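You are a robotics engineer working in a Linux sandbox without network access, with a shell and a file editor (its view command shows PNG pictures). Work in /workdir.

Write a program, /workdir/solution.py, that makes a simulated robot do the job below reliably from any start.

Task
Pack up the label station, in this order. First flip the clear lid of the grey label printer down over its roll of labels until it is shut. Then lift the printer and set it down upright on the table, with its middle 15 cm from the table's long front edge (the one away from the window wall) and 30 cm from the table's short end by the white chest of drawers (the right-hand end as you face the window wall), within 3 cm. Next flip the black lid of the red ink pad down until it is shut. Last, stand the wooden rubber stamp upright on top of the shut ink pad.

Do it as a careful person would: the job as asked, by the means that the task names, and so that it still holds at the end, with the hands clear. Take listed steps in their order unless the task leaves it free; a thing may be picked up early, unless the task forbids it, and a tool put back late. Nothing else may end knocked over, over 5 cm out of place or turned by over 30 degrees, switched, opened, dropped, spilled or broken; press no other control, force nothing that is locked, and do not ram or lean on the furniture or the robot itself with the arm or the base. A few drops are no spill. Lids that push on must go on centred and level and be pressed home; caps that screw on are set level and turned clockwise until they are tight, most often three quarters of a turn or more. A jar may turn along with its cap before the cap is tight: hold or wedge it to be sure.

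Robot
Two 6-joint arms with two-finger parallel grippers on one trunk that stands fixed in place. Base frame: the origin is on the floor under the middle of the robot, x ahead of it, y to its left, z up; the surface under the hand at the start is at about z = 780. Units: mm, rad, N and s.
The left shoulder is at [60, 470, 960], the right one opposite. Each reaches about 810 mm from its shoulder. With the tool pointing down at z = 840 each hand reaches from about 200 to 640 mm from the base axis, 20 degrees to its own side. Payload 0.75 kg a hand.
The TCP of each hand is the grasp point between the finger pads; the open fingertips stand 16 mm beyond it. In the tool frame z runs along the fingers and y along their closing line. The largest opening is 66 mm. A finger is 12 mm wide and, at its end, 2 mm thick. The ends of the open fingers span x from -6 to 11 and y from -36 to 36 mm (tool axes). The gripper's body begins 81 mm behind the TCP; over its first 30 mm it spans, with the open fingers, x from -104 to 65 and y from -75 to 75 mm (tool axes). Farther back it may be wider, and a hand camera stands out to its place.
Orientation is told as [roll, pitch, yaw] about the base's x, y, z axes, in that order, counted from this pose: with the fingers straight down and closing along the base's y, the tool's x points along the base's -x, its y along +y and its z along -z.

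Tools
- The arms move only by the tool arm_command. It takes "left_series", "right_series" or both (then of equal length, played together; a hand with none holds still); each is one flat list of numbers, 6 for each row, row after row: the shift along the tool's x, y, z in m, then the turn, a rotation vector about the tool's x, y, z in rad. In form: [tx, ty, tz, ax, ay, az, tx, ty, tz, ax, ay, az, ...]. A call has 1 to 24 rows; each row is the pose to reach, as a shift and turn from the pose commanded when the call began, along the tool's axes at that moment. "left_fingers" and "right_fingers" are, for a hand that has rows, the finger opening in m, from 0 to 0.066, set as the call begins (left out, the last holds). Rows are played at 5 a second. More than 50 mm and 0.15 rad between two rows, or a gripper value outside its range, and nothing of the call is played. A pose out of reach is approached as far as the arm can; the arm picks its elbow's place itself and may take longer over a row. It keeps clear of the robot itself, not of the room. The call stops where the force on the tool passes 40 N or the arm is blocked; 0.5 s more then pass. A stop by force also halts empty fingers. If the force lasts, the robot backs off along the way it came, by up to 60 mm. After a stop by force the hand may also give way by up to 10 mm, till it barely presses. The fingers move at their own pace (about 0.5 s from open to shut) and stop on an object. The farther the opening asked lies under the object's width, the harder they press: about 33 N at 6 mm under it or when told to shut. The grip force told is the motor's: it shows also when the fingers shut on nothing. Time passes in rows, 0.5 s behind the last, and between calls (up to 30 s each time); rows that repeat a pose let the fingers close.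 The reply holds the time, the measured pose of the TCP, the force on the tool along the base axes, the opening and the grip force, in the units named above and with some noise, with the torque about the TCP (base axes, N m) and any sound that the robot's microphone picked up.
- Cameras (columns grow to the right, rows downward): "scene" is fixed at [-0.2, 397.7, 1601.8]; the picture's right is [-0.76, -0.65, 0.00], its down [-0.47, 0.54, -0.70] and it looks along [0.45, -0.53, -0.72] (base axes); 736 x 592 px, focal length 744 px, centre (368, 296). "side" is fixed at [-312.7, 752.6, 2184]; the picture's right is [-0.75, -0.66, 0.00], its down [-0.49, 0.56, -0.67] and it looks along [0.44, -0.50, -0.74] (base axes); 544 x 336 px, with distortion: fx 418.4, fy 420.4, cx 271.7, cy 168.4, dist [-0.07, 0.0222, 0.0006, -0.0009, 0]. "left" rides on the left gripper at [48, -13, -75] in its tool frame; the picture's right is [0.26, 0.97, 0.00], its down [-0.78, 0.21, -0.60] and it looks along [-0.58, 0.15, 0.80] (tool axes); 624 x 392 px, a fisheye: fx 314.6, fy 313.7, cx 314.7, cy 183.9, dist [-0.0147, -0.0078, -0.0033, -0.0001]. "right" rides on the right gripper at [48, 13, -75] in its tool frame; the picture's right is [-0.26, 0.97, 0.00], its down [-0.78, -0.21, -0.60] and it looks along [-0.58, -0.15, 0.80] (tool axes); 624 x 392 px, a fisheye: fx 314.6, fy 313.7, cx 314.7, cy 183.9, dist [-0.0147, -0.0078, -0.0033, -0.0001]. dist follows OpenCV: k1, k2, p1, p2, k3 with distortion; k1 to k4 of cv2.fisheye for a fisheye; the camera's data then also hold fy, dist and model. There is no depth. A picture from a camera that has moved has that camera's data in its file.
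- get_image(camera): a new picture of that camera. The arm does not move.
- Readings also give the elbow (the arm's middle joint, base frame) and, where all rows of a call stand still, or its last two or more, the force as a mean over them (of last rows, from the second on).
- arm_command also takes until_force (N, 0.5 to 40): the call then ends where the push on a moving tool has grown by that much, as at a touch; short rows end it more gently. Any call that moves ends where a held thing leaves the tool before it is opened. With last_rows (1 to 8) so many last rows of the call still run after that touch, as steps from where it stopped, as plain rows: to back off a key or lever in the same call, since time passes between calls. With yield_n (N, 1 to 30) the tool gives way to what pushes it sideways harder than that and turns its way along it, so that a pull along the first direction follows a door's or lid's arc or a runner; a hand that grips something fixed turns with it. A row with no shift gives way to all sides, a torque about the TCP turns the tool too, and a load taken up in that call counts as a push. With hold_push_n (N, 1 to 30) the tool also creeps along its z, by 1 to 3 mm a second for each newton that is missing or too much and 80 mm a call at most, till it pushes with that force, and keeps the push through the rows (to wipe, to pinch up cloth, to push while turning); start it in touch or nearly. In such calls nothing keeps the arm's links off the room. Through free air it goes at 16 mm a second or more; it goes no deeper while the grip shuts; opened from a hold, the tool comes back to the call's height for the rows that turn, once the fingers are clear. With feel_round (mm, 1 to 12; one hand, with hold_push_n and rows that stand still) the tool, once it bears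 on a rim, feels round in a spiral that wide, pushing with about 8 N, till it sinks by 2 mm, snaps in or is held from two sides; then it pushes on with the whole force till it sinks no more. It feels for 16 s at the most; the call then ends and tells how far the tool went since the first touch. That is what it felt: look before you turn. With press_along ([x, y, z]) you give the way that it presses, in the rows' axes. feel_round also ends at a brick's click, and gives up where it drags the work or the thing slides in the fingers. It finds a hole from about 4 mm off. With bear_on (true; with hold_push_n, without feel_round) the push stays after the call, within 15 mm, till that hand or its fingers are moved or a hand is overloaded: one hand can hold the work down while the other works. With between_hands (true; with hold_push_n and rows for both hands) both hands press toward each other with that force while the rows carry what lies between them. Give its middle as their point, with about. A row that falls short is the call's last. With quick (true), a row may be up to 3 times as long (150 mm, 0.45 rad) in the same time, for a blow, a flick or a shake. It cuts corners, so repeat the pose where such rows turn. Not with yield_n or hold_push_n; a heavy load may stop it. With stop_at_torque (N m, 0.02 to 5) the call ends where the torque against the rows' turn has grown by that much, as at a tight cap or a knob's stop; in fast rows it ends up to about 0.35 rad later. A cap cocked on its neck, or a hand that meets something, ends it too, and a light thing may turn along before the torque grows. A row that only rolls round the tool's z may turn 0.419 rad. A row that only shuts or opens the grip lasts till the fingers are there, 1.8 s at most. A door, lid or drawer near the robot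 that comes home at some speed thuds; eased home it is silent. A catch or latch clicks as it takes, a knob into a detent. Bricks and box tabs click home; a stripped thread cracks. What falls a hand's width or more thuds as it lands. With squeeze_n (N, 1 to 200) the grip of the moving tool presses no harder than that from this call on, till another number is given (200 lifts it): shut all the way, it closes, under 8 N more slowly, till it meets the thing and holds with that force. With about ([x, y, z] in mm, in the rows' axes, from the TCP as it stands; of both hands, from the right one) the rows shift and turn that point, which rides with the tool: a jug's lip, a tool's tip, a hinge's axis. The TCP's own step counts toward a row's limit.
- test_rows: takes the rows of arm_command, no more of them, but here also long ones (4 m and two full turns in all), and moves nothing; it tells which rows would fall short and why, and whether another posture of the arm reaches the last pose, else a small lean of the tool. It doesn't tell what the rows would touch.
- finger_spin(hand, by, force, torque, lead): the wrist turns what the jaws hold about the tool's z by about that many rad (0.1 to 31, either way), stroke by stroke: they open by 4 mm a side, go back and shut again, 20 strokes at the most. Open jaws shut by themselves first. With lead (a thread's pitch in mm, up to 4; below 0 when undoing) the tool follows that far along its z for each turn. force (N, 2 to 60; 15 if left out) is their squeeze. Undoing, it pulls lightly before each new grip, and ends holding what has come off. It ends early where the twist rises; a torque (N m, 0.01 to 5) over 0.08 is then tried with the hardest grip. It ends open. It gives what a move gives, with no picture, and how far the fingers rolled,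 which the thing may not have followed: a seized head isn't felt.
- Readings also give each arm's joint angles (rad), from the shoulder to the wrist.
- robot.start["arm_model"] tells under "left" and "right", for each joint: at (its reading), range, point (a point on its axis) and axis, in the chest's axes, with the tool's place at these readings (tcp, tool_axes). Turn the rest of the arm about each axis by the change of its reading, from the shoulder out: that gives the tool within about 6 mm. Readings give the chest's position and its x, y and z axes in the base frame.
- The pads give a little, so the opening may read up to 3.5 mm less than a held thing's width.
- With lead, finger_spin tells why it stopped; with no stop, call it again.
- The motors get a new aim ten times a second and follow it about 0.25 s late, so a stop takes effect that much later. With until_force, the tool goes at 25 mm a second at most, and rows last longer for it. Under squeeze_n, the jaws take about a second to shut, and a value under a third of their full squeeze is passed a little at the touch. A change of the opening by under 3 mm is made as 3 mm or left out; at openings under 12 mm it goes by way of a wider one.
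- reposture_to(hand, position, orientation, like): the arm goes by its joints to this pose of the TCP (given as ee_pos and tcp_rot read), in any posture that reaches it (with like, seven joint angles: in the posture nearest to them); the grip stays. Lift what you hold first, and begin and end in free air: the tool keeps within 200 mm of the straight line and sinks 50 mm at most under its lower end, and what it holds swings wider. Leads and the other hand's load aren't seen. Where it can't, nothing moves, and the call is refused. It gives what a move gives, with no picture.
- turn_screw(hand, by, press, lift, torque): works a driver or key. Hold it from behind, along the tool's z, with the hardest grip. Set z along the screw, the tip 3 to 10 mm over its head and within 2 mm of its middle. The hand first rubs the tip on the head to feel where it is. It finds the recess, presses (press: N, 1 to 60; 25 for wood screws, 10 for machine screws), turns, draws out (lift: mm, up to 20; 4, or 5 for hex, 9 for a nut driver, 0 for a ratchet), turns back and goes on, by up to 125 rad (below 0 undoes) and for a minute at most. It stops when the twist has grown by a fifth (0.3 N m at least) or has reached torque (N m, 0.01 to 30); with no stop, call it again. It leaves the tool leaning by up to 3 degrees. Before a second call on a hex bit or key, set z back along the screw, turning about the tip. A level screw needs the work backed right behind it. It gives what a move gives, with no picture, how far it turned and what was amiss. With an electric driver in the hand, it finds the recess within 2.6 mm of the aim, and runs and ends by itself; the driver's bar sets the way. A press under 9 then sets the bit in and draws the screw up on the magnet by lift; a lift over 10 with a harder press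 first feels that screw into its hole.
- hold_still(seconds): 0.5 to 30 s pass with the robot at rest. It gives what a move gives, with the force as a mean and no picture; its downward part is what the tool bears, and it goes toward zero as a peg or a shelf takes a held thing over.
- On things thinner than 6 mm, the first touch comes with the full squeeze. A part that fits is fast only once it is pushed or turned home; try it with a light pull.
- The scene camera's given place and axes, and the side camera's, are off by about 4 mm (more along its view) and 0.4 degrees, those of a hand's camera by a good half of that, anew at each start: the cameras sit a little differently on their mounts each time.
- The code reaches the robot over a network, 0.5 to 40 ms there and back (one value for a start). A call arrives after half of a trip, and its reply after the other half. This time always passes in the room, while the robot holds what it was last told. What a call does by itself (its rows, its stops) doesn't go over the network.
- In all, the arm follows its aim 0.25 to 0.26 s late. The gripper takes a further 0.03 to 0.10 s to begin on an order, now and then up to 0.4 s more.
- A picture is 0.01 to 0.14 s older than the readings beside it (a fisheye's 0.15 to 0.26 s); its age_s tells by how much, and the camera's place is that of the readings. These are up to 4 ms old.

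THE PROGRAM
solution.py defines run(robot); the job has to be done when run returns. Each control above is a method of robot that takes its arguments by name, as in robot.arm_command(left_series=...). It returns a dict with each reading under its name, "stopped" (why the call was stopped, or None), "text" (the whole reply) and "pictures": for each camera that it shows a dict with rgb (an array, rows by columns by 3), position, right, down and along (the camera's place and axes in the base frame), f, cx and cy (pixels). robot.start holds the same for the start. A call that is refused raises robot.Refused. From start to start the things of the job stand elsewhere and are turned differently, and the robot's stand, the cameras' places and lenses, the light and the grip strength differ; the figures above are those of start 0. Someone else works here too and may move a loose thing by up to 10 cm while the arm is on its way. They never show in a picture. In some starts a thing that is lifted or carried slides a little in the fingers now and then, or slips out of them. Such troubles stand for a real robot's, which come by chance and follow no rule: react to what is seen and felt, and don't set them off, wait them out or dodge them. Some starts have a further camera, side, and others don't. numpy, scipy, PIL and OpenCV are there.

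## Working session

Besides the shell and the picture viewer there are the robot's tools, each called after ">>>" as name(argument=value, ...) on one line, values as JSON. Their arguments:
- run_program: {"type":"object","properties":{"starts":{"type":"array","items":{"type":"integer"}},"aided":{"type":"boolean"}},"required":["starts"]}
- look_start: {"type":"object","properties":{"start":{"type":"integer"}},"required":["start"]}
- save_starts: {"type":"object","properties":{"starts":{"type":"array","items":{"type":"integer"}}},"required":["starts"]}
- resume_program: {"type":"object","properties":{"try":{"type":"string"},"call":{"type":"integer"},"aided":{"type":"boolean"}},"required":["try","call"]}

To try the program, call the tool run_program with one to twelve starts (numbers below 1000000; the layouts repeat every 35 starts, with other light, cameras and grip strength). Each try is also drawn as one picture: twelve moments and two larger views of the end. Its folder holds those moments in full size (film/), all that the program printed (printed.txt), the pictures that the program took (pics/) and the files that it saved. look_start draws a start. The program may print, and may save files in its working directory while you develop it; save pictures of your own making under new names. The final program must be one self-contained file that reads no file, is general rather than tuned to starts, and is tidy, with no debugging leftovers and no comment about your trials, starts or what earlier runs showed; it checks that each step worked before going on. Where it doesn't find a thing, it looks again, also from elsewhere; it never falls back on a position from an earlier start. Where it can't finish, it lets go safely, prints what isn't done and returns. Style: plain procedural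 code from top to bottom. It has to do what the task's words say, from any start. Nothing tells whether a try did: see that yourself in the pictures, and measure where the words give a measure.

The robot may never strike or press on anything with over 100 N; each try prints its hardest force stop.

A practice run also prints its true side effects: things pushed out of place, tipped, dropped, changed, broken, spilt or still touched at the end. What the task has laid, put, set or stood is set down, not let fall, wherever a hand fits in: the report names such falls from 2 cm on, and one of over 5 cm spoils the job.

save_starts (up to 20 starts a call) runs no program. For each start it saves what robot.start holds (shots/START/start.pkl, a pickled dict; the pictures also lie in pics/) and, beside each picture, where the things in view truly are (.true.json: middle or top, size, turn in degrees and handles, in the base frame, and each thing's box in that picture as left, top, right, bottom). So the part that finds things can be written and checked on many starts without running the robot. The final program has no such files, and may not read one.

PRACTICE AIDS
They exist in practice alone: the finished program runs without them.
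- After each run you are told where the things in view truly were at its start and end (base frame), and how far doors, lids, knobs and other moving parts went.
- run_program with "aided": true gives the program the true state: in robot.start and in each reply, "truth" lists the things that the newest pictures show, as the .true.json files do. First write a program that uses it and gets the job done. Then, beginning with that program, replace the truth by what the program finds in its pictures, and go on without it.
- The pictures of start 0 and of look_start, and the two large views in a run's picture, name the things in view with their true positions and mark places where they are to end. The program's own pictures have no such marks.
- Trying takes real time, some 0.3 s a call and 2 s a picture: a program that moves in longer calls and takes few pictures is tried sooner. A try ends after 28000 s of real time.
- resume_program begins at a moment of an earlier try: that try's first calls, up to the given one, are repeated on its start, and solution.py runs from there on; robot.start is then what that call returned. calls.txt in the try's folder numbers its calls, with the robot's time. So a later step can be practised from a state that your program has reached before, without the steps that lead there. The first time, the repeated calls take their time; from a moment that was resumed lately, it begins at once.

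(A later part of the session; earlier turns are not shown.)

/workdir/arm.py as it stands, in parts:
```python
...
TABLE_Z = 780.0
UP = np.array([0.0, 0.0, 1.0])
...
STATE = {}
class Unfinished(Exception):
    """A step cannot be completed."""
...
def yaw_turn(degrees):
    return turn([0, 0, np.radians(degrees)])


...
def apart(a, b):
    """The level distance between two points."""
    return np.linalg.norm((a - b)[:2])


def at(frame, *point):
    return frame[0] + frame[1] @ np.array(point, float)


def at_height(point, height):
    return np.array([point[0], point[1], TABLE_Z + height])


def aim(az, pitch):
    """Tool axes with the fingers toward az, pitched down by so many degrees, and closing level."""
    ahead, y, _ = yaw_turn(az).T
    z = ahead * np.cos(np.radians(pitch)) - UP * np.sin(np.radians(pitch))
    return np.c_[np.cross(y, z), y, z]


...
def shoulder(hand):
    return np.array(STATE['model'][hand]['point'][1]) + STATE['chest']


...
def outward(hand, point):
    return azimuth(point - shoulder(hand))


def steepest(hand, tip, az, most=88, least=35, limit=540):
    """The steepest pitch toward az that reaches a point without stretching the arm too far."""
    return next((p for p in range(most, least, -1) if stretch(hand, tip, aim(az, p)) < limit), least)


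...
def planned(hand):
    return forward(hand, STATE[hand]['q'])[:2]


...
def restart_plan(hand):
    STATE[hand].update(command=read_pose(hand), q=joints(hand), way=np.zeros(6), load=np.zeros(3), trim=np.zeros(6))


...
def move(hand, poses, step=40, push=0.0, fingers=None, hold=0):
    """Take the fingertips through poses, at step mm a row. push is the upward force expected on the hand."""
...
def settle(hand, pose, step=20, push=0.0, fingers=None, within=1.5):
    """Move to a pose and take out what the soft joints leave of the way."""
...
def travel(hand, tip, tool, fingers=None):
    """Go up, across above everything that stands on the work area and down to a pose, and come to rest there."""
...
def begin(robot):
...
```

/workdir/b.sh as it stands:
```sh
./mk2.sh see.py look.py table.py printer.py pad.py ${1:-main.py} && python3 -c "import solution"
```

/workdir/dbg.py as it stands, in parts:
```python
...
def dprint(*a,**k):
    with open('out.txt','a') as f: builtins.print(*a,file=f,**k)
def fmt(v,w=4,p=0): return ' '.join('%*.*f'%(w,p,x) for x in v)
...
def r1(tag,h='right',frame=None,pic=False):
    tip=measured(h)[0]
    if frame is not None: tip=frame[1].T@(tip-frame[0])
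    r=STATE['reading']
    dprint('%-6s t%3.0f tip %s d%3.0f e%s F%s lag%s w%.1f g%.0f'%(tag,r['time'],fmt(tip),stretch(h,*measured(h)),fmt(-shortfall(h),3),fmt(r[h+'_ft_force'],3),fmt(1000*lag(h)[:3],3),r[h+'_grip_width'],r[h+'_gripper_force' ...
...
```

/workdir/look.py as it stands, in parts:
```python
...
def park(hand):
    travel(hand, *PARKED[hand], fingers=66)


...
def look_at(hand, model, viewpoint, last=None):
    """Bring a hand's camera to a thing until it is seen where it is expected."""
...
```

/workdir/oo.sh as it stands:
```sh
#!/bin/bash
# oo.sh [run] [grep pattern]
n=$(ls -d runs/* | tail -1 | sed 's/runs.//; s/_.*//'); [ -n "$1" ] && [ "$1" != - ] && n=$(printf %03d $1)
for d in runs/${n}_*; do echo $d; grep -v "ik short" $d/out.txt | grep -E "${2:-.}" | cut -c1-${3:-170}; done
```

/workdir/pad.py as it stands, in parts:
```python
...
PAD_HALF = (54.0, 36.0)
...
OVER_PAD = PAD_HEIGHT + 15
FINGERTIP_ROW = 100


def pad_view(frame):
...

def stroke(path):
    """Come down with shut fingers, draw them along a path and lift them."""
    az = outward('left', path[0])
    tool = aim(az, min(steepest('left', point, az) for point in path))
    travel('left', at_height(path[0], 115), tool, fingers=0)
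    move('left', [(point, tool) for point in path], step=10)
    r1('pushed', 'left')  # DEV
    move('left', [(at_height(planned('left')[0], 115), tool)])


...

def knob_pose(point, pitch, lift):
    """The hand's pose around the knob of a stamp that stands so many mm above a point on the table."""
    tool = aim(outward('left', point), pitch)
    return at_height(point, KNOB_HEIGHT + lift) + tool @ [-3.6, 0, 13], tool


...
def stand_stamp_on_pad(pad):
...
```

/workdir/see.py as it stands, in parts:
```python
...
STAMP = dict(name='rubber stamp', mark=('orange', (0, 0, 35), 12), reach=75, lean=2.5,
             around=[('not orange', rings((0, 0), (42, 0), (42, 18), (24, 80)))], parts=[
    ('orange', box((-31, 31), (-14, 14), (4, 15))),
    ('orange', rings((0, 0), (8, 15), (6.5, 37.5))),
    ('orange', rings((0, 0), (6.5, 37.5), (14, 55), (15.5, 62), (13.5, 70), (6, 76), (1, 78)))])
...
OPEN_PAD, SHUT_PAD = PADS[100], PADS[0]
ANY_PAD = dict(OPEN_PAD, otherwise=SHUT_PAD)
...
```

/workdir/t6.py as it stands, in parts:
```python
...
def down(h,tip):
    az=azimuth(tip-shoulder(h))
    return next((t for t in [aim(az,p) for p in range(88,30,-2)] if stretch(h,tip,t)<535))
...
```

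View /workdir/runs/063_start4012/film.png

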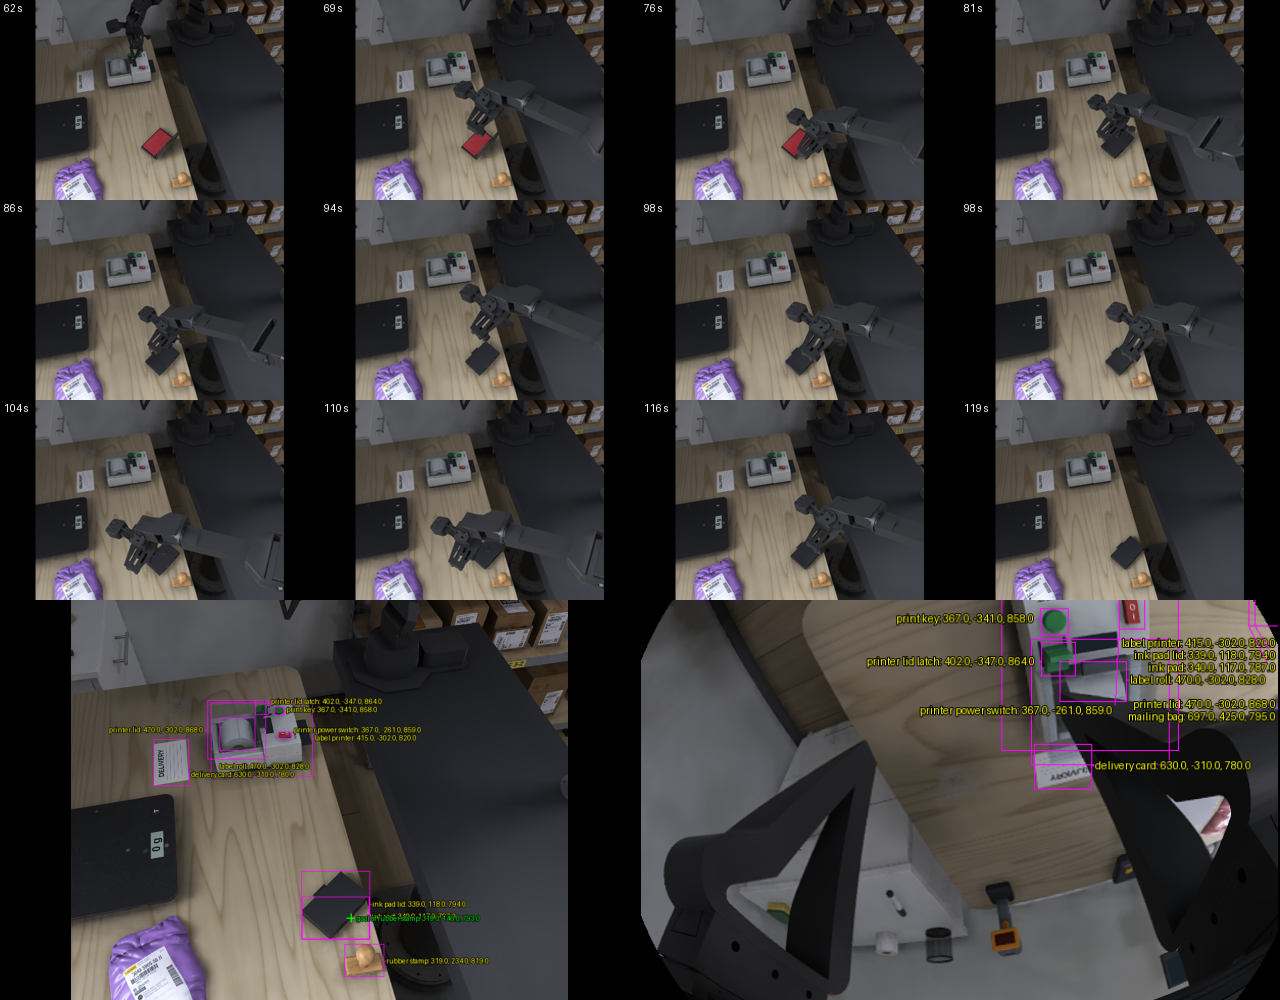

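```bash
cd /workdir && cat > m_p.py <<'E'
def run(robot):
    robot.start['pictures']={'scene':0}
    begin(robot)
    STATE['left']['zero']=np.radians([-0.9,-0.3,-0.2,-0.5,0.7,5.0]); restart_plan('left')
    place=np.array([375.5,75,780])
    frame = look_at('left', SHUT_PAD, pad_view, (place,yaw_turn(37)))
    stand_stamp_on_pad(frame)
    park('left')
E
./b.sh m_p.py
```

```text
(no output)
```

>>> resume_program(try="062_start4012", call=86)

```text
start 4012: the program ran to its end; ended at 129 s after 27 calls; force stops 0; side effects: none; picture: runs/064_start4012/film.png
truly, at the start (base frame, mm): printer lid middle [558.0, -173.0, 890.0], turned to 105.0 degrees (shut 0.0, open 105.0); label printer middle [410.0, -173.0, 820.0], turned -90.0 degrees; sorting table top [706.0, 208.0, 780.0], turned -90.0 degrees; ink pad lid middle [340.0, 109.0, 822.0], turned to 100.3 degrees (shut 0.0, open 178.0); rubber stamp middle [319.0, 234.0, 819.0], turned -4.0 degrees; ink pad middle [369.0, 70.0, 787.0], turned 37.0 degrees; printer lid latch middle [397.0, -218.0, 864.0], slid to -0.0 (shut 0.0, open 6.0); print key middle [362.0, -213.0, 858.0], slid to -0.0 (shut 0.0, open 3.0); printer power switch middle [361.0, -133.0, 859.0], turned to -12.0 degrees (shut -12.0, open 12.0); label roll middle [454.0, -173.0, 828.0], turned 0.0 degrees; parcel scale tare button middle [655.0, -151.0, 809.0], slid to -0.0 (shut 0.0, open 2.0); delivery card middle [630.0, -310.0, 780.0], turned -90.0 degrees
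truly, at the end (base frame, mm): printer lid middle [470.0, -302.0, 868.0], turned to -0.0 degrees (shut 0.0, open 105.0); label printer middle [415.0, -302.0, 820.0], turned -90.0 degrees; sorting table top [706.0, 208.0, 780.0], turned -90.0 degrees; ink pad lid middle [363.0, 135.0, 794.0], turned to -0.0 degrees (shut 0.0, open 178.0); rubber stamp middle [365.0, 132.0, 835.0], turned -10.0 degrees; ink pad middle [363.0, 134.0, 787.0], turned 35.0 degrees; print key middle [367.0, -341.0, 858.0], slid to -0.0 (shut 0.0, open 3.0); printer lid latch middle [402.0, -347.0, 864.0], slid to -0.0 (shut 0.0, open 6.0); printer power switch middle [367.0, -261.0, 859.0], turned to -12.0 degrees (shut -12.0, open 12.0); label roll middle [470.0, -302.0, 828.0], turned 180.0 degrees; delivery card middle [630.0, -310.0, 780.0], turned -90.0 degrees
truly, parts that move: printer lid turns from 0 (shut) to 105 (open) degrees: 105 at the start, -0 to 105 on the way, -0 at the end; ink pad lid turns from 0 (shut) to 178 (open) degrees: 100.3 at the start, -0 to 100.3 on the way, -0 at the end; printer lid latch slides from 0 (shut) to 6 (open) mm: -0 at the start, -0 to -0 on the way, -0 at the end; print key slides from 0 (shut) to 3 (open) mm: -0 at the start, -0 to -0 on the way, -0 at the end; printer power switch turns from -12 (shut) to 12 (open) degrees: -12 at the start, -12 to -12 on the way, -12 at the end; parcel scale tare button slides from 0 (shut) to 2 (open) mm: -0 at the start, -0 to -0 on the way, -0 at the end
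```

```bash
cd /workdir && python3 - <<'E'
s=open('pad.py').read()
a=s.index('def stroke(path)'); b=s.index('def knob_pose')
s=s[:a]+'''def tool_for(path):
    az = outward('left', path[0])
    return aim(az, min(steepest('left', point, az) for point in path))


def stroke(path, step):
    """Come down with shut fingers, draw them along a path and lift them."""
    tool = tool_for(path)
    travel('left', at_height(path[0], 115), tool, fingers=0)
    settle('left', (path[0], tool), 12, within=4)
    r1('down', 'left')  # DEV
    move('left', [(point, tool) for point in path[1:]], step)
    r1('pushed', 'left')  # DEV
    move('left', [(at_height(planned('left')[0], 115), tool)])


def flip_pad_lid(frame):
    """Push the lid over from behind, first high up and then low down.
    The fingers do not sink as they push, which would drag a leaning lid farther open."""
    stroke([at(frame, 0, y, z) for y, z in ((86, 62), (0, 62), (66, 36), (-20, 36))], 10)


def has_room(path, stamp):
    """Whether the hand reaches along a path and keeps clear of the stamp."""
    points = np.concatenate([tip + SHUT_HAND @ tool_for(path).T for tip in path])
    low = points[points[:, 2] < TABLE_Z + 90]
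    return apart(path[0], shoulder('left')) < 670 and all(apart(point, stamp[0]) > 44 for point in low)


def nudge_pad(frame, place):
    """Push the shut pad a short way toward a place, square to one of its sides; tells if there was room to."""
    stamp = look_at('left', STAMP, stamp_view)
    sides = [(sign * frame[1][:, k], half) for k, half in enumerate(PAD_HALF) for sign in (1, -1)]
    for out, half in sorted(sides, key=lambda side: side[0] @ (place - frame[0])):
        way = min(out @ (frame[0] - place), 30)
        path = [frame[0] + (half + gap) * out + 5 * UP for gap in (18, 5 - way, 15 - way)]
        if way > 10 and has_room(path, stamp):
            stroke(path, 5)
            return True
    return False


def put_pad_back(frame, place):
    """Bring the shut pad near to where it stood, if it has got away from there."""
    for _ in range(6):
        if apart(frame[0], place) < 38 or not nudge_pad(frame, place):
            break
        frame = look_at('left', SHUT_PAD, pad_view, frame)
    return frame


def shut_pad_lid():
    first = frame = look_at('left', OPEN_PAD, pad_view)
    for _ in range(3):
        flip_pad_lid(frame)
        frame = look_at('left', ANY_PAD, pad_view, frame)
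        if STATE['last seen'] is SHUT_PAD:
            return put_pad_back(frame, first[0])
    raise Unfinished("the ink pad's lid does not shut")


'''+s[b:]
s=s.replace("FINGERTIP_ROW = 100\n","FINGERTIP_ROW = 100\nSHUT_HAND = np.array([(0, 0, 0), (0, -40, -70), (0, 40, -70), (65, -50, -97), (65, 0, -97), (65, 50, -97)])\n")
open('pad.py','w').write(s)
E
cat > m_p.py <<'E'
def run(robot):
    robot.start['pictures']={'scene':0}
    begin(robot)
    STATE['left']['zero']=np.radians([-0.9,-0.3,-0.2,-0.5,0.7,5.0]); restart_plan('left')
    place=np.array([375.5,75,780])
    frame = look_at('left', SHUT_PAD, pad_view, (place,yaw_turn(37)))
    frame = put_pad_back(frame, place)
    stand_stamp_on_pad(frame)
    park('left')
E
./b.sh m_p.py
```

```text
(no output)
```

>>> resume_program(try="062_start4012", call=86, aided=true)

```text
start 4012: the program ran to its end; ended at 169 s after 51 calls; force stops 0; side effects: none; picture: runs/065_start4012/film.png
truly, at the start (base frame, mm): printer lid middle [558.0, -173.0, 890.0], turned to 105.0 degrees (shut 0.0, open 105.0); label printer middle [410.0, -173.0, 820.0], turned -90.0 degrees; sorting table top [706.0, 208.0, 780.0], turned -90.0 degrees; ink pad lid middle [340.0, 109.0, 822.0], turned to 100.3 degrees (shut 0.0, open 178.0); rubber stamp middle [319.0, 234.0, 819.0], turned -4.0 degrees; ink pad middle [369.0, 70.0, 787.0], turned 37.0 degrees; printer lid latch middle [397.0, -218.0, 864.0], slid to -0.0 (shut 0.0, open 6.0); print key middle [362.0, -213.0, 858.0], slid to -0.0 (shut 0.0, open 3.0); printer power switch middle [361.0, -133.0, 859.0], turned to -12.0 degrees (shut -12.0, open 12.0); label roll middle [454.0, -173.0, 828.0], turned 0.0 degrees; parcel scale tare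 button middle [655.0, -151.0, 809.0], slid to -0.0 (shut 0.0, open 2.0); delivery card middle [630.0, -310.0, 780.0], turned -90.0 degrees
truly, at the end (base frame, mm): printer lid middle [470.0, -302.0, 868.0], turned to -0.0 degrees (shut 0.0, open 105.0); label printer middle [415.0, -302.0, 820.0], turned -90.0 degrees; sorting table top [706.0, 208.0, 780.0], turned -90.0 degrees; ink pad lid middle [360.0, 86.0, 794.0], turned to -0.0 degrees (shut 0.0, open 178.0); rubber stamp middle [358.0, 84.0, 835.0], turned -13.0 degrees; ink pad middle [360.0, 85.0, 787.0], turned 43.0 degrees; print key middle [367.0, -341.0, 858.0], slid to -0.0 (shut 0.0, open 3.0); printer lid latch middle [402.0, -347.0, 864.0], slid to -0.0 (shut 0.0, open 6.0); printer power switch middle [367.0, -261.0, 859.0], turned to -12.0 degrees (shut -12.0, open 12.0); label roll middle [470.0, -302.0, 828.0], turned 180.0 degrees; delivery card middle [630.0, -310.0, 780.0], turned -90.0 degrees; mailing bag middle [697.0, 425.0, 795.0], turned -70.0 degrees
truly, parts that move: printer lid turns from 0 (shut) to 105 (open) degrees: 105 at the start, -0 to 105 on the way, -0 at the end; ink pad lid turns from 0 (shut) to 178 (open) degrees: 100.3 at the start, -0 to 100.3 on the way, -0 at the end; printer lid latch slides from 0 (shut) to 6 (open) mm: -0 at the start, -0 to -0 on the way, -0 at the end; print key slides from 0 (shut) to 3 (open) mm: -0 at the start, -0 to -0 on the way, -0 at the end; printer power switch turns from -12 (shut) to 12 (open) degrees: -12 at the start, -12 to -12 on the way, -12 at the end; parcel scale tare button slides from 0 (shut) to 2 (open) mm: -0 at the start, -0 to -0 on the way, -0 at the end
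```

```bash
cd /workdir && ./oo.sh - 'left|down|pushed|held|set|>>' 150 | grep -v mount
```

```text
runs/065_start4012
  t 94 left  pad     q0.73 at  371  140  780 yaw   35 lean 0.0 lid 0/0 | true  363  134 yaw 35 tilt 0 zero -0.9 -0.3 -0.2 -0.5  0.7  5.0
  t 97 left  pad     q0.93 at  369  140  780 yaw   35 lean 0.0 lid 0/0 | true  363  134 yaw 35 tilt 0 zero -0.9 -0.3 -0.2 -0.5  0.7  5.0
  t101 left  stamp   q0.95 at  325  239  778 yaw   -3 lean 1.1 | true  319  234 yaw -4 tilt 0 zero -0.9 -0.3 -0.2 -0.5  0.7  5.0
down   t107 tip  337  182  786 d393 e  1  -1   1 F  1   0   5 lag -1  -4 -12 w0.0 g26 
pushed t110 tip  356  153  784 d427 e  1  -3  -1 F 12 -14  -5 lag  3  38 -22 w0.0 g26 
  t113 left  pad     q0.89 at  386  114  780 yaw   39 lean 0.0 lid 0/0 | true  382  110 yaw 39 tilt 0 zero -0.8 -0.4 -0.3 -0.1  1.0  4.6
  t116 left  pad     q0.93 at  386  115  780 yaw -141 lean 0.0 lid 0/0 | true  382  110 yaw 39 tilt 0 zero -0.8 -0.4 -0.3 -0.1  1.0  4.6
  t119 left  stamp   q0.94 at  323  238  780 yaw  176 lean 1.2 | true  319  234 yaw -4 tilt 0 zero -0.8 -0.4 -0.3 -0.1  1.0  4.6
down   t126 tip  440  160  786 d484 e  1  -1   1 F  2  -1   7 lag  1   4 -23 w0.0 g23 
pushed t129 tip  413  139  785 d478 e -1  -1   0 F-13  12   2 lag  5   3  -6 w0.0 g24 
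  t133 left  pad     q0.86 at  361   90  780 yaw   43 lean 0.0 lid 0/0 | true  360   85 yaw 43 tilt 0 zero -0.8 -0.4 -0.3  0.1  1.3  4.5
  t136 left  pad     q0.93 at  361   91  780 yaw -138 lean 0.0 lid 0/0 | true  360   85 yaw 43 tilt 0 zero -0.8 -0.4 -0.3  0.1  1.3  4.5
  t140 left  stamp   q0.93 at  321  238  780 yaw  176 lean 1.2 | true  319  234 yaw -4 tilt 0 zero -0.8 -0.4 -0.3  0.1  1.3  4.5
held   -0    2   -4 0.48
set    t160 tip    3   -4   65 d489 e  0  -1   4 F  1  -3   6 lag  2   3 -19 w27.5 g34 
  t166 left  stamp   q0.83 at  361   87  778 yaw  167 lean 0.2 | true  358   84 yaw -13 tilt 0 zero -0.8 -0.4 -0.3  0.3  1.5  4.5
```

```bash
cd /workdir && cat > m_p.py <<'E'
def run(robot):
    robot.start['pictures']={'scene':0}
    begin(robot)
    frame = look_at('left', OPEN_PAD, pad_view)
    flip_pad_lid(frame)
    frame = look_at('left', ANY_PAD, pad_view, frame)
    home=frame[0].copy()
    for d in ((20,-125,0),(0,40,0),(90 if home[0]<400 else -100,60,0),(0,0,0)):
        dprint('TARGET',fmt(home+d))
        frame = put_pad_back(frame, home+d)
    park('left')
E
./b.sh m_p.py; for s in 4022 4036 4066 4051; do echo $s; grep -E 'placed|t ?[0-9]+ (scene|side) +pad|sight scene ink' runs/059_start$s/out.txt | head -3; done; for s in 4022 4036 4066 4051; do echo $s; grep -B2 -A1 -m1 -E '^[0-9]+ (9[4-9]|10[0-3])\.[0-9] s get_image' runs/059_start$s/calls.txt | tr '\n' ';'; echo; done
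```

```text
4022
placed   -2   -0    0
  t 99 scene pad     q0.82 at  442  120  780 yaw   13 lean 0.0 lid 100
4036
placed   -2    1    0
  t 94 scene pad     q0.78 at  295  115  780 yaw -148 lean 0.0 lid 100
4066
placed   -3    5    0
  t 99 scene pad     q0.89 at  499   73  780 yaw  150 lean 0.0 lid 100
4051
placed   -2   -3    0
  t 95 scene pad     q0.81 at  371  100  780 yaw  176 lean 0.0 lid 100
4022
52 94.2 s arm_command;53 95.8 s arm_command;54 95.8 s get_image;55 98.6 s arm_command;
4036
54 91.2 s get_image;55 94.2 s arm_command;56 94.2 s get_image;57 97.6 s arm_command;
4066
55 94.4 s arm_command;56 96.0 s arm_command;57 96.0 s get_image;58 99.2 s arm_command;
4051
53 92.6 s get_image;54 95.4 s arm_command;55 95.4 s get_image;56 99.0 s arm_command;
```

>>> resume_program(try="059_start4022", call=55, aided=true)

```text
start 4022: the program ran to its end; ended at 369 s after 140 calls; force stops 0; side effects: ink pad was pushed out of place; picture: runs/066_start4022/film.png
truly, at the start (base frame, mm): printer lid middle [531.0, -87.0, 890.0], turned to 105.0 degrees (shut 0.0, open 105.0); label printer middle [383.0, -87.0, 820.0], turned -90.0 degrees; sorting table top [706.0, 208.0, 780.0], turned -90.0 degrees; ink pad lid middle [432.0, 166.0, 822.0], turned to 100.3 degrees (shut 0.0, open 178.0); rubber stamp middle [386.0, 233.0, 819.0], turned 163.0 degrees; ink pad middle [442.0, 118.0, 787.0], turned 12.0 degrees; printer power switch middle [334.0, -47.0, 859.0], turned to -12.0 degrees (shut -12.0, open 12.0); print key middle [335.0, -127.0, 858.0], slid to -0.0 (shut 0.0, open 3.0); printer lid latch middle [370.0, -132.0, 864.0], slid to -0.0 (shut 0.0, open 6.0); label roll middle [427.0, -87.0, 828.0], turned 0.0 degrees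; mailing bag middle [665.0, 191.0, 793.0], turned -164.0 degrees
truly, at the end (base frame, mm): printer lid middle [485.0, -311.0, 868.0], turned to -0.0 degrees (shut 0.0, open 105.0); label printer middle [430.0, -313.0, 820.0], turned -88.0 degrees; sorting table top [706.0, 208.0, 780.0], turned -90.0 degrees; ink pad lid middle [396.0, 187.0, 794.0], turned to -0.0 degrees (shut 0.0, open 178.0); rubber stamp middle [387.0, 241.0, 819.0], turned 170.0 degrees; ink pad middle [396.0, 186.0, 787.0], turned -10.0 degrees; print key middle [383.0, -354.0, 858.0], slid to -0.0 (shut 0.0, open 3.0); printer lid latch middle [419.0, -358.0, 864.0], slid to -0.0 (shut 0.0, open 6.0); printer power switch middle [380.0, -274.0, 859.0], turned to -12.0 degrees (shut -12.0, open 12.0); label roll middle [485.0, -308.0, 828.0], turned -178.0 degrees; delivery card middle [630.0, -310.0, 780.0], turned -90.0 degrees
truly, parts that move: printer lid turns from 0 (shut) to 105 (open) degrees: 105 at the start, -0 to 105 on the way, -0 at the end; ink pad lid turns from 0 (shut) to 178 (open) degrees: 100.3 at the start, -0 to 100.3 on the way, -0 at the end; printer power switch turns from -12 (shut) to 12 (open) degrees: -12 at the start, -12 to -12 on the way, -12 at the end; print key slides from 0 (shut) to 3 (open) mm: -0 at the start, -0 to -0 on the way, -0 at the end; printer lid latch slides from 0 (shut) to 6 (open) mm: -0 at the start, -0 to 0.9 on the way, -0 at the end; parcel scale tare button slides from 0 (shut) to 2 (open) mm: -0 at the start, -0 to -0 on the way, -0 at the end; booking dial turns from -45 (shut) to 45 (open) degrees: 45 at the start, 45 to 45 on the way, 45 at the end
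```

>>> resume_program(try="059_start4066", call=58, aided=true)

```text
start 4066: the program ran to its end; ended at 302 s after 115 calls; force stops 1, the hardest at 40 N; side effects: ink pad was pushed out of place; picture: runs/067_start4066/film.png
truly, at the start (base frame, mm): printer lid middle [592.0, -71.0, 890.0], turned to 105.0 degrees (shut 0.0, open 105.0); label printer middle [444.0, -71.0, 820.0], turned -90.0 degrees; sorting table top [756.0, 258.0, 780.0], turned -90.0 degrees; ink pad lid middle [472.0, 38.0, 822.0], turned to 100.3 degrees (shut 0.0, open 178.0); rubber stamp middle [524.0, 258.0, 819.0], turned -112.0 degrees; ink pad middle [497.0, 79.0, 787.0], turned 149.0 degrees; print key middle [396.0, -111.0, 858.0], slid to -0.0 (shut 0.0, open 3.0); printer power switch middle [395.0, -31.0, 859.0], turned to -12.0 degrees (shut -12.0, open 12.0); printer lid latch middle [431.0, -116.0, 864.0], slid to -0.0 (shut 0.0, open 6.0); label roll middle [488.0, -71.0, 828.0], turned 0.0 degrees
truly, at the end (base frame, mm): printer lid middle [534.0, -242.0, 868.0], turned to 0.3 degrees (shut 0.0, open 105.0); label printer middle [480.0, -245.0, 820.0], turned -86.0 degrees; sorting table top [756.0, 258.0, 780.0], turned -90.0 degrees; ink pad lid middle [517.0, -27.0, 794.0], turned to -0.0 degrees (shut 0.0, open 178.0); rubber stamp middle [524.0, 258.0, 819.0], turned -112.0 degrees; ink pad middle [518.0, -26.0, 787.0], turned 150.0 degrees; print key middle [435.0, -289.0, 858.0], slid to -0.0 (shut 0.0, open 3.0); printer lid latch middle [470.0, -291.0, 864.0], slid to -0.0 (shut 0.0, open 6.0); printer power switch middle [428.0, -209.0, 859.0], turned to -12.0 degrees (shut -12.0, open 12.0); label roll middle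 [523.0, -239.0, 828.0], turned 4.0 degrees
truly, parts that move: printer lid turns from 0 (shut) to 105 (open) degrees: 105 at the start, -0 to 105 on the way, 0.3 at the end; ink pad lid turns from 0 (shut) to 178 (open) degrees: 100.3 at the start, -0 to 100.3 on the way, -0 at the end; print key slides from 0 (shut) to 3 (open) mm: -0 at the start, -0 to -0 on the way, -0 at the end; printer power switch turns from -12 (shut) to 12 (open) degrees: -12 at the start, -12 to -12 on the way, -12 at the end; printer lid latch slides from 0 (shut) to 6 (open) mm: -0 at the start, -0 to 1.3 on the way, -0 at the end; parcel scale tare button slides from 0 (shut) to 2 (open) mm: -0 at the start, -0 to -0 on the way, -0 at the end; clear key slides from 0 (shut) to 3 (open) mm: -0 at the start, -0 to -0 on the way, -0 at the end
```

>>> resume_program(try="059_start4036", call=55, aided=true)

```text
start 4036: the program ran to its end; ended at 453 s after 189 calls; force stops 0; side effects: none; picture: runs/068_start4036/film.png
truly, at the start (base frame, mm): printer lid middle [464.0, -26.0, 890.0], turned to 105.0 degrees (shut 0.0, open 105.0); label printer middle [316.0, -26.0, 820.0], turned -90.0 degrees; sorting table top [656.0, 257.0, 780.0], turned -90.0 degrees; ink pad lid middle [320.0, 79.0, 822.0], turned to 100.3 degrees (shut 0.0, open 178.0); rubber stamp middle [287.0, 280.0, 819.0], turned 30.0 degrees; ink pad middle [295.0, 120.0, 787.0], turned -148.0 degrees; printer lid latch middle [303.0, -71.0, 864.0], slid to -0.0 (shut 0.0, open 6.0); print key middle [268.0, -66.0, 858.0], slid to -0.0 (shut 0.0, open 3.0); printer power switch middle [267.0, 14.0, 859.0], turned to -12.0 degrees (shut -12.0, open 12.0); label roll middle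 [360.0, -26.0, 828.0], turned 0.0 degrees; mailing bag middle [615.0, 241.0, 793.0], turned -164.0 degrees; parcel scale tare button middle [605.0, -101.0, 809.0], slid to -0.0 (shut 0.0, open 2.0); delivery card middle [580.0, -260.0, 780.0], turned -90.0 degrees
truly, at the end (base frame, mm): printer lid middle [422.0, -235.0, 868.0], turned to -0.0 degrees (shut 0.0, open 105.0); label printer middle [367.0, -236.0, 820.0], turned -89.0 degrees; sorting table top [656.0, 257.0, 780.0], turned -90.0 degrees; ink pad lid middle [301.0, 139.0, 794.0], turned to -0.0 degrees (shut 0.0, open 178.0); rubber stamp middle [287.0, 280.0, 819.0], turned 30.0 degrees; ink pad middle [301.0, 140.0, 787.0], turned -147.0 degrees; printer lid latch middle [355.0, -281.0, 864.0], slid to -0.0 (shut 0.0, open 6.0); print key middle [320.0, -277.0, 858.0], slid to -0.0 (shut 0.0, open 3.0); printer power switch middle [318.0, -197.0, 859.0], turned to -12.0 degrees (shut -12.0, open 12.0); label roll middle [422.0, -232.0, 828.0], turned -179.0 degrees; mailing bag middle [647.0, 475.0, 795.0], turned -70.0 degrees; delivery card middle [580.0, -260.0, 780.0], turned -90.0 degrees
truly, parts that move: printer lid turns from 0 (shut) to 105 (open) degrees: 105 at the start, -0 to 105 on the way, -0 at the end; ink pad lid turns from 0 (shut) to 178 (open) degrees: 100.3 at the start, -0 to 100.3 on the way, -0 at the end; printer lid latch slides from 0 (shut) to 6 (open) mm: -0 at the start, -0 to 1.1 on the way, -0 at the end; print key slides from 0 (shut) to 3 (open) mm: -0 at the start, -0 to -0 on the way, -0 at the end; printer power switch turns from -12 (shut) to 12 (open) degrees: -12 at the start, -12 to -12 on the way, -12 at the end; parcel scale tare button slides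 from 0 (shut) to 2 (open) mm: -0 at the start, -0 to -0 on the way, -0 at the end
```

```bash
cd /workdir && for r in 66 67 68; do ./oo.sh $r 'left  pad|down|TARGET|>>' 125 | grep -v mount | sed 's/lean [0-9.]* //; s/tilt 0 ze.*//' | awk '/left  pad/{l=$0;next}{if(l)print l;l="";print}END{print l}'; done
```

```text
runs/066_start4022
  t102 left  pad     q0.82 at  450  118  776 yaw    9 lid 100/100 | true  442  118 yaw 12 
down   t108 tip  431  201  842 d460 e  1   1  -0 F -4   2   3 lag  1  -6   2 w0.0 g26 
  >> ['heard: thud']
  t121 left  pad     q0.84 at  447  118  780 yaw   12 lid 0/0 | true  442  118 yaw 12 
TARGET  467   -7  780
down   t132 tip  432  171  784 d472 e  1   2  -1 F -8   7   2 lag -1  -5   6 w0.0 g25 
  t140 left  pad     q0.84 at  447   91  780 yaw -171 lid 0/0 | true  447   93 yaw 10 
down   t151 tip  436  144  786 d491 e  2  -0   1 F  3  -3   5 lag  3  -6  -4 w0.0 g26 
  t159 left  pad     q0.84 at  446   66  780 yaw -173 lid 0/0 | true  450   68 yaw 9 
down   t170 tip  437  118  785 d505 e  0  -1  -0 F  2  -2   4 lag  2  -0  -6 w0.0 g24 
  t178 left  pad     q0.85 at  441   40  780 yaw    4 lid 0/0 | true  450   44 yaw 5 
down   t190 tip  436   94  785 d505 e  0   0  -0 F  4  -5   6 lag -0  -6   6 w0.0 g24 
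  t198 left  pad     q0.83 at  444   18  780 yaw -174 lid 0/0 | true  454   19 yaw 7 
TARGET  447  158  780
down   t223 tip  452  -38  794 d540 e  4  -2   9 F  9 -10  17 lag -9 -33 -11 w0.0 g25 
  t232 left  pad     q0.84 at  427   54  780 yaw    4 lid 0/0 | true  439   57 yaw 5 
down   t260 tip  431    1  783 d539 e  1   0  -2 F -3   4  13 lag -3 -18   0 w0.0 g26 
  t270 left  pad     q0.84 at  419   98  780 yaw    3 lid 0/0 | true  431  100 yaw 5 
down   t296 tip  422   44  783 d537 e  0  -0  -2 F -1  -1   4 lag -0  -2   0 w0.0 g26 
  t306 left  pad     q0.85 at  414  146  780 yaw -178 lid 0/0 | true  427  147 yaw 2 
TARGET  347  178  780
down   t332 tip  486  148  785 d527 e  1  -0   0 F  2  -3   6 lag  1  -1  -7 w0.0 g22 
  t341 left  pad     q0.86 at  376  141  780 yaw    5 lid 0/0 | true  389  143 yaw 6 
down   t352 tip  379   89  783 d491 e  0   2  -2 F  1  -3   6 lag -1  -7   7 w0.0 g26 
  t361 left  pad     q0.90 at  383  182  780 yaw  -12 lid 0/0 | true  396  186 yaw -10 
TARGET  447  118  780

runs/067_start4066
  t103 left  pad     q0.69 at  497   78  776 yaw  148 lid 100/100 | true  497   79 yaw 149 
down   t122 tip  462    6  842 d540 e  2   1   0 F  3  -4   6 lag -4   8 -16 w0.0 g26 
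  >> ['heard: thud']
  t131 left  pad     q0.90 at  504   78  780 yaw  149 lid 0/0 | true  497   79 yaw 149 
TARGET  524  -47  780
down   t155 tip  533  129  787 d531 e  2   0   2 F  3  -2   9 lag -2   1 -11 w0.0 g26 
  t163 left  pad     q0.88 at  490   54  780 yaw  152 lid 0/0 | true  482   52 yaw 151 
down   t175 tip  428   90  786 d499 e  2   0   1 F  2  -3   6 lag -2   1  -9 w0.0 g24 
  t183 left  pad     q0.72 at  520   37  780 yaw  152 lid 0/0 | true  510   34 yaw 150 
down   t202 tip  548   85  790 d528 e  3  -0   5 F 11  -8  13 lag -6 -12 -17 w0.0 g24 
  t210 left  pad     q0.65 at  509   16  780 yaw  -26 lid 0/0 | true  500   15 yaw 153 
down   t231 tip  534   66  790 d525 e  3  -0   5 F -5   6   6 lag -7  -9 -17 w0.0 g26 
  t239 left  pad     q0.63 at  489   -7  780 yaw  -26 lid 0/0 | true  482  -10 yaw 152 
down   t254 tip  426   26  788 d501 e  2  -1   3 F  6  -5  11 lag -4  -3 -13 w0.0 g23 
  >> ['stopped in row 6 (left hand): the force on the tool passed its limit at 40 N (the readings are from after the ']
  t259 left  pad     q0.70 at  499   -7  780 yaw  -29 lid 0/0 | true  492  -12 yaw 148 
down   t274 tip  433   29  788 d498 e -2  -0   3 F-13  16  12 lag  4 -32  10 w0.0 g24 
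  t282 left  pad     q0.47 at  523  -18  780 yaw  152 lid 0/0 | true  518  -26 yaw 150 
TARGET  504  118  780
TARGET  404  138  780
TARGET  504   78  780

runs/068_start4036
  t 98 left  pad     q0.92 at  293  107  781 yaw -147 lid 100/100 | true  295  120 yaw -148 
down   t105 tip  337   47  841 d508 e -2  -1  -1 F -3   3   3 lag  9  -2  -5 w0.0 g21 
  >> ['heard: thud']
  t114 left  pad     q0.86 at  294  120  780 yaw   32 lid 0/0 | true  295  120 yaw -148 
TARGET  314   -5  780
down   t125 tip  266  166  786 d362 e  1   0   1 F  1  -3   7 lag  3 -15  -4 w0.0 g22 
  t133 left  pad     q0.88 at  310   87  780 yaw   29 lid 0/0 | true  312   89 yaw -151 
down   t144 tip  285  134  787 d398 e  1  -0   2 F  1  -4   7 lag  4  -7  -8 w0.0 g22 
  t153 left  pad     q0.89 at  328   57  780 yaw   29 lid 0/0 | true  329   59 yaw -151 
down   t164 tip  301  105  785 d433 e -1   0  -0 F  2  -4   5 lag  8  -2  -9 w0.0 g21 
  t172 left  pad     q0.88 at  346   26  780 yaw   28 lid 0/0 | true  347   27 yaw -152 
down   t201 tip  409   59  786 d533 e -0   0   1 F  2  -4   6 lag  6  -8   5 w0.0 g22 
  t212 left  pad     q0.89 at  322   11  780 yaw -150 lid 0/0 | true  323   12 yaw -150 
TARGET  294  160  780
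down   t240 tip  347  -35  787 d537 e -2   1   2 F-11  14  10 lag 12 -16  15 w0.0 g22 
  t250 left  pad     q0.88 at  306   42  780 yaw -151 lid 0/0 | true  307   42 yaw -150 
down   t278 tip  331   -6  786 d538 e -1  -0   1 F -0  -1   6 lag  7  -0  -5 w0.0 g22 
  t287 left  pad     q0.86 at  290   72  780 yaw   29 lid 0/0 | true  290   74 yaw -150 
down   t299 tip  316   26  786 d507 e -0   0   1 F -4   5   6 lag  6  -7   3 w0.0 g21 
  t308 left  pad     q0.80 at  274  101  780 yaw   29 lid 0/0 | true  274  103 yaw -150 
down   t320 tip  211   66  785 d426 e -1  -0  -0 F  0   0   5 lag  4  -7  -1 w0.0 g22 
  t329 left  pad     q0.85 at  289  108  780 yaw   27 lid 0/0 | true  290  110 yaw -152 
down   t341 tip  313   60  786 d477 e -1   0   1 F-11  14   7 lag  7 -11   2 w0.0 g20 
  t350 left  pad     q0.78 at  274  135  780 yaw   32 lid 0/0 | true  274  137 yaw -147 
TARGET  384  180  780
down   t361 tip  213  100  783 d396 e -1   2  -2 F -2   6   4 lag  7 -10   7 w0.0 g20 
  t370 left  pad     q0.84 at  290  141  780 yaw   30 lid 0/0 | true  290  144 yaw -149 
down   t381 tip  227  107  785 d395 e -1   2  -0 F -4   8   9 lag  5 -13  10 w0.0 g22 
  t390 left  pad     q0.88 at  320  156  780 yaw   28 lid 0/0 | true  320  158 yaw -152 
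down   t401 tip  256  123  786 d393 e -1   1   1 F -0  -0   6 lag  5 -10  -0 w0.0 g22 
  t409 left  pad     q0.87 at  348  171  780 yaw -152 lid 0/0 | true  350  172 yaw -151 
TARGET  294  120  780
down   t420 tip  411  204  785 d435 e -0  -1   0 F  2  -1   9 lag  8 -10  -7 w0.0 g22 
  t430 left  pad     q0.88 at  323  155  780 yaw -150 lid 0/0 | true  324  156 yaw -149 
down   t440 tip  385  192  786 d421 e -1   0   1 F  0  -1   6 lag  5 -17   8 w0.0 g22 
  t449 left  pad     q0.86 at  301  139  780 yaw -148 lid 0/0 | true  301  140 yaw -147 
```

```bash
cd /workdir && ./b.sh
```

```text
(no output)
```

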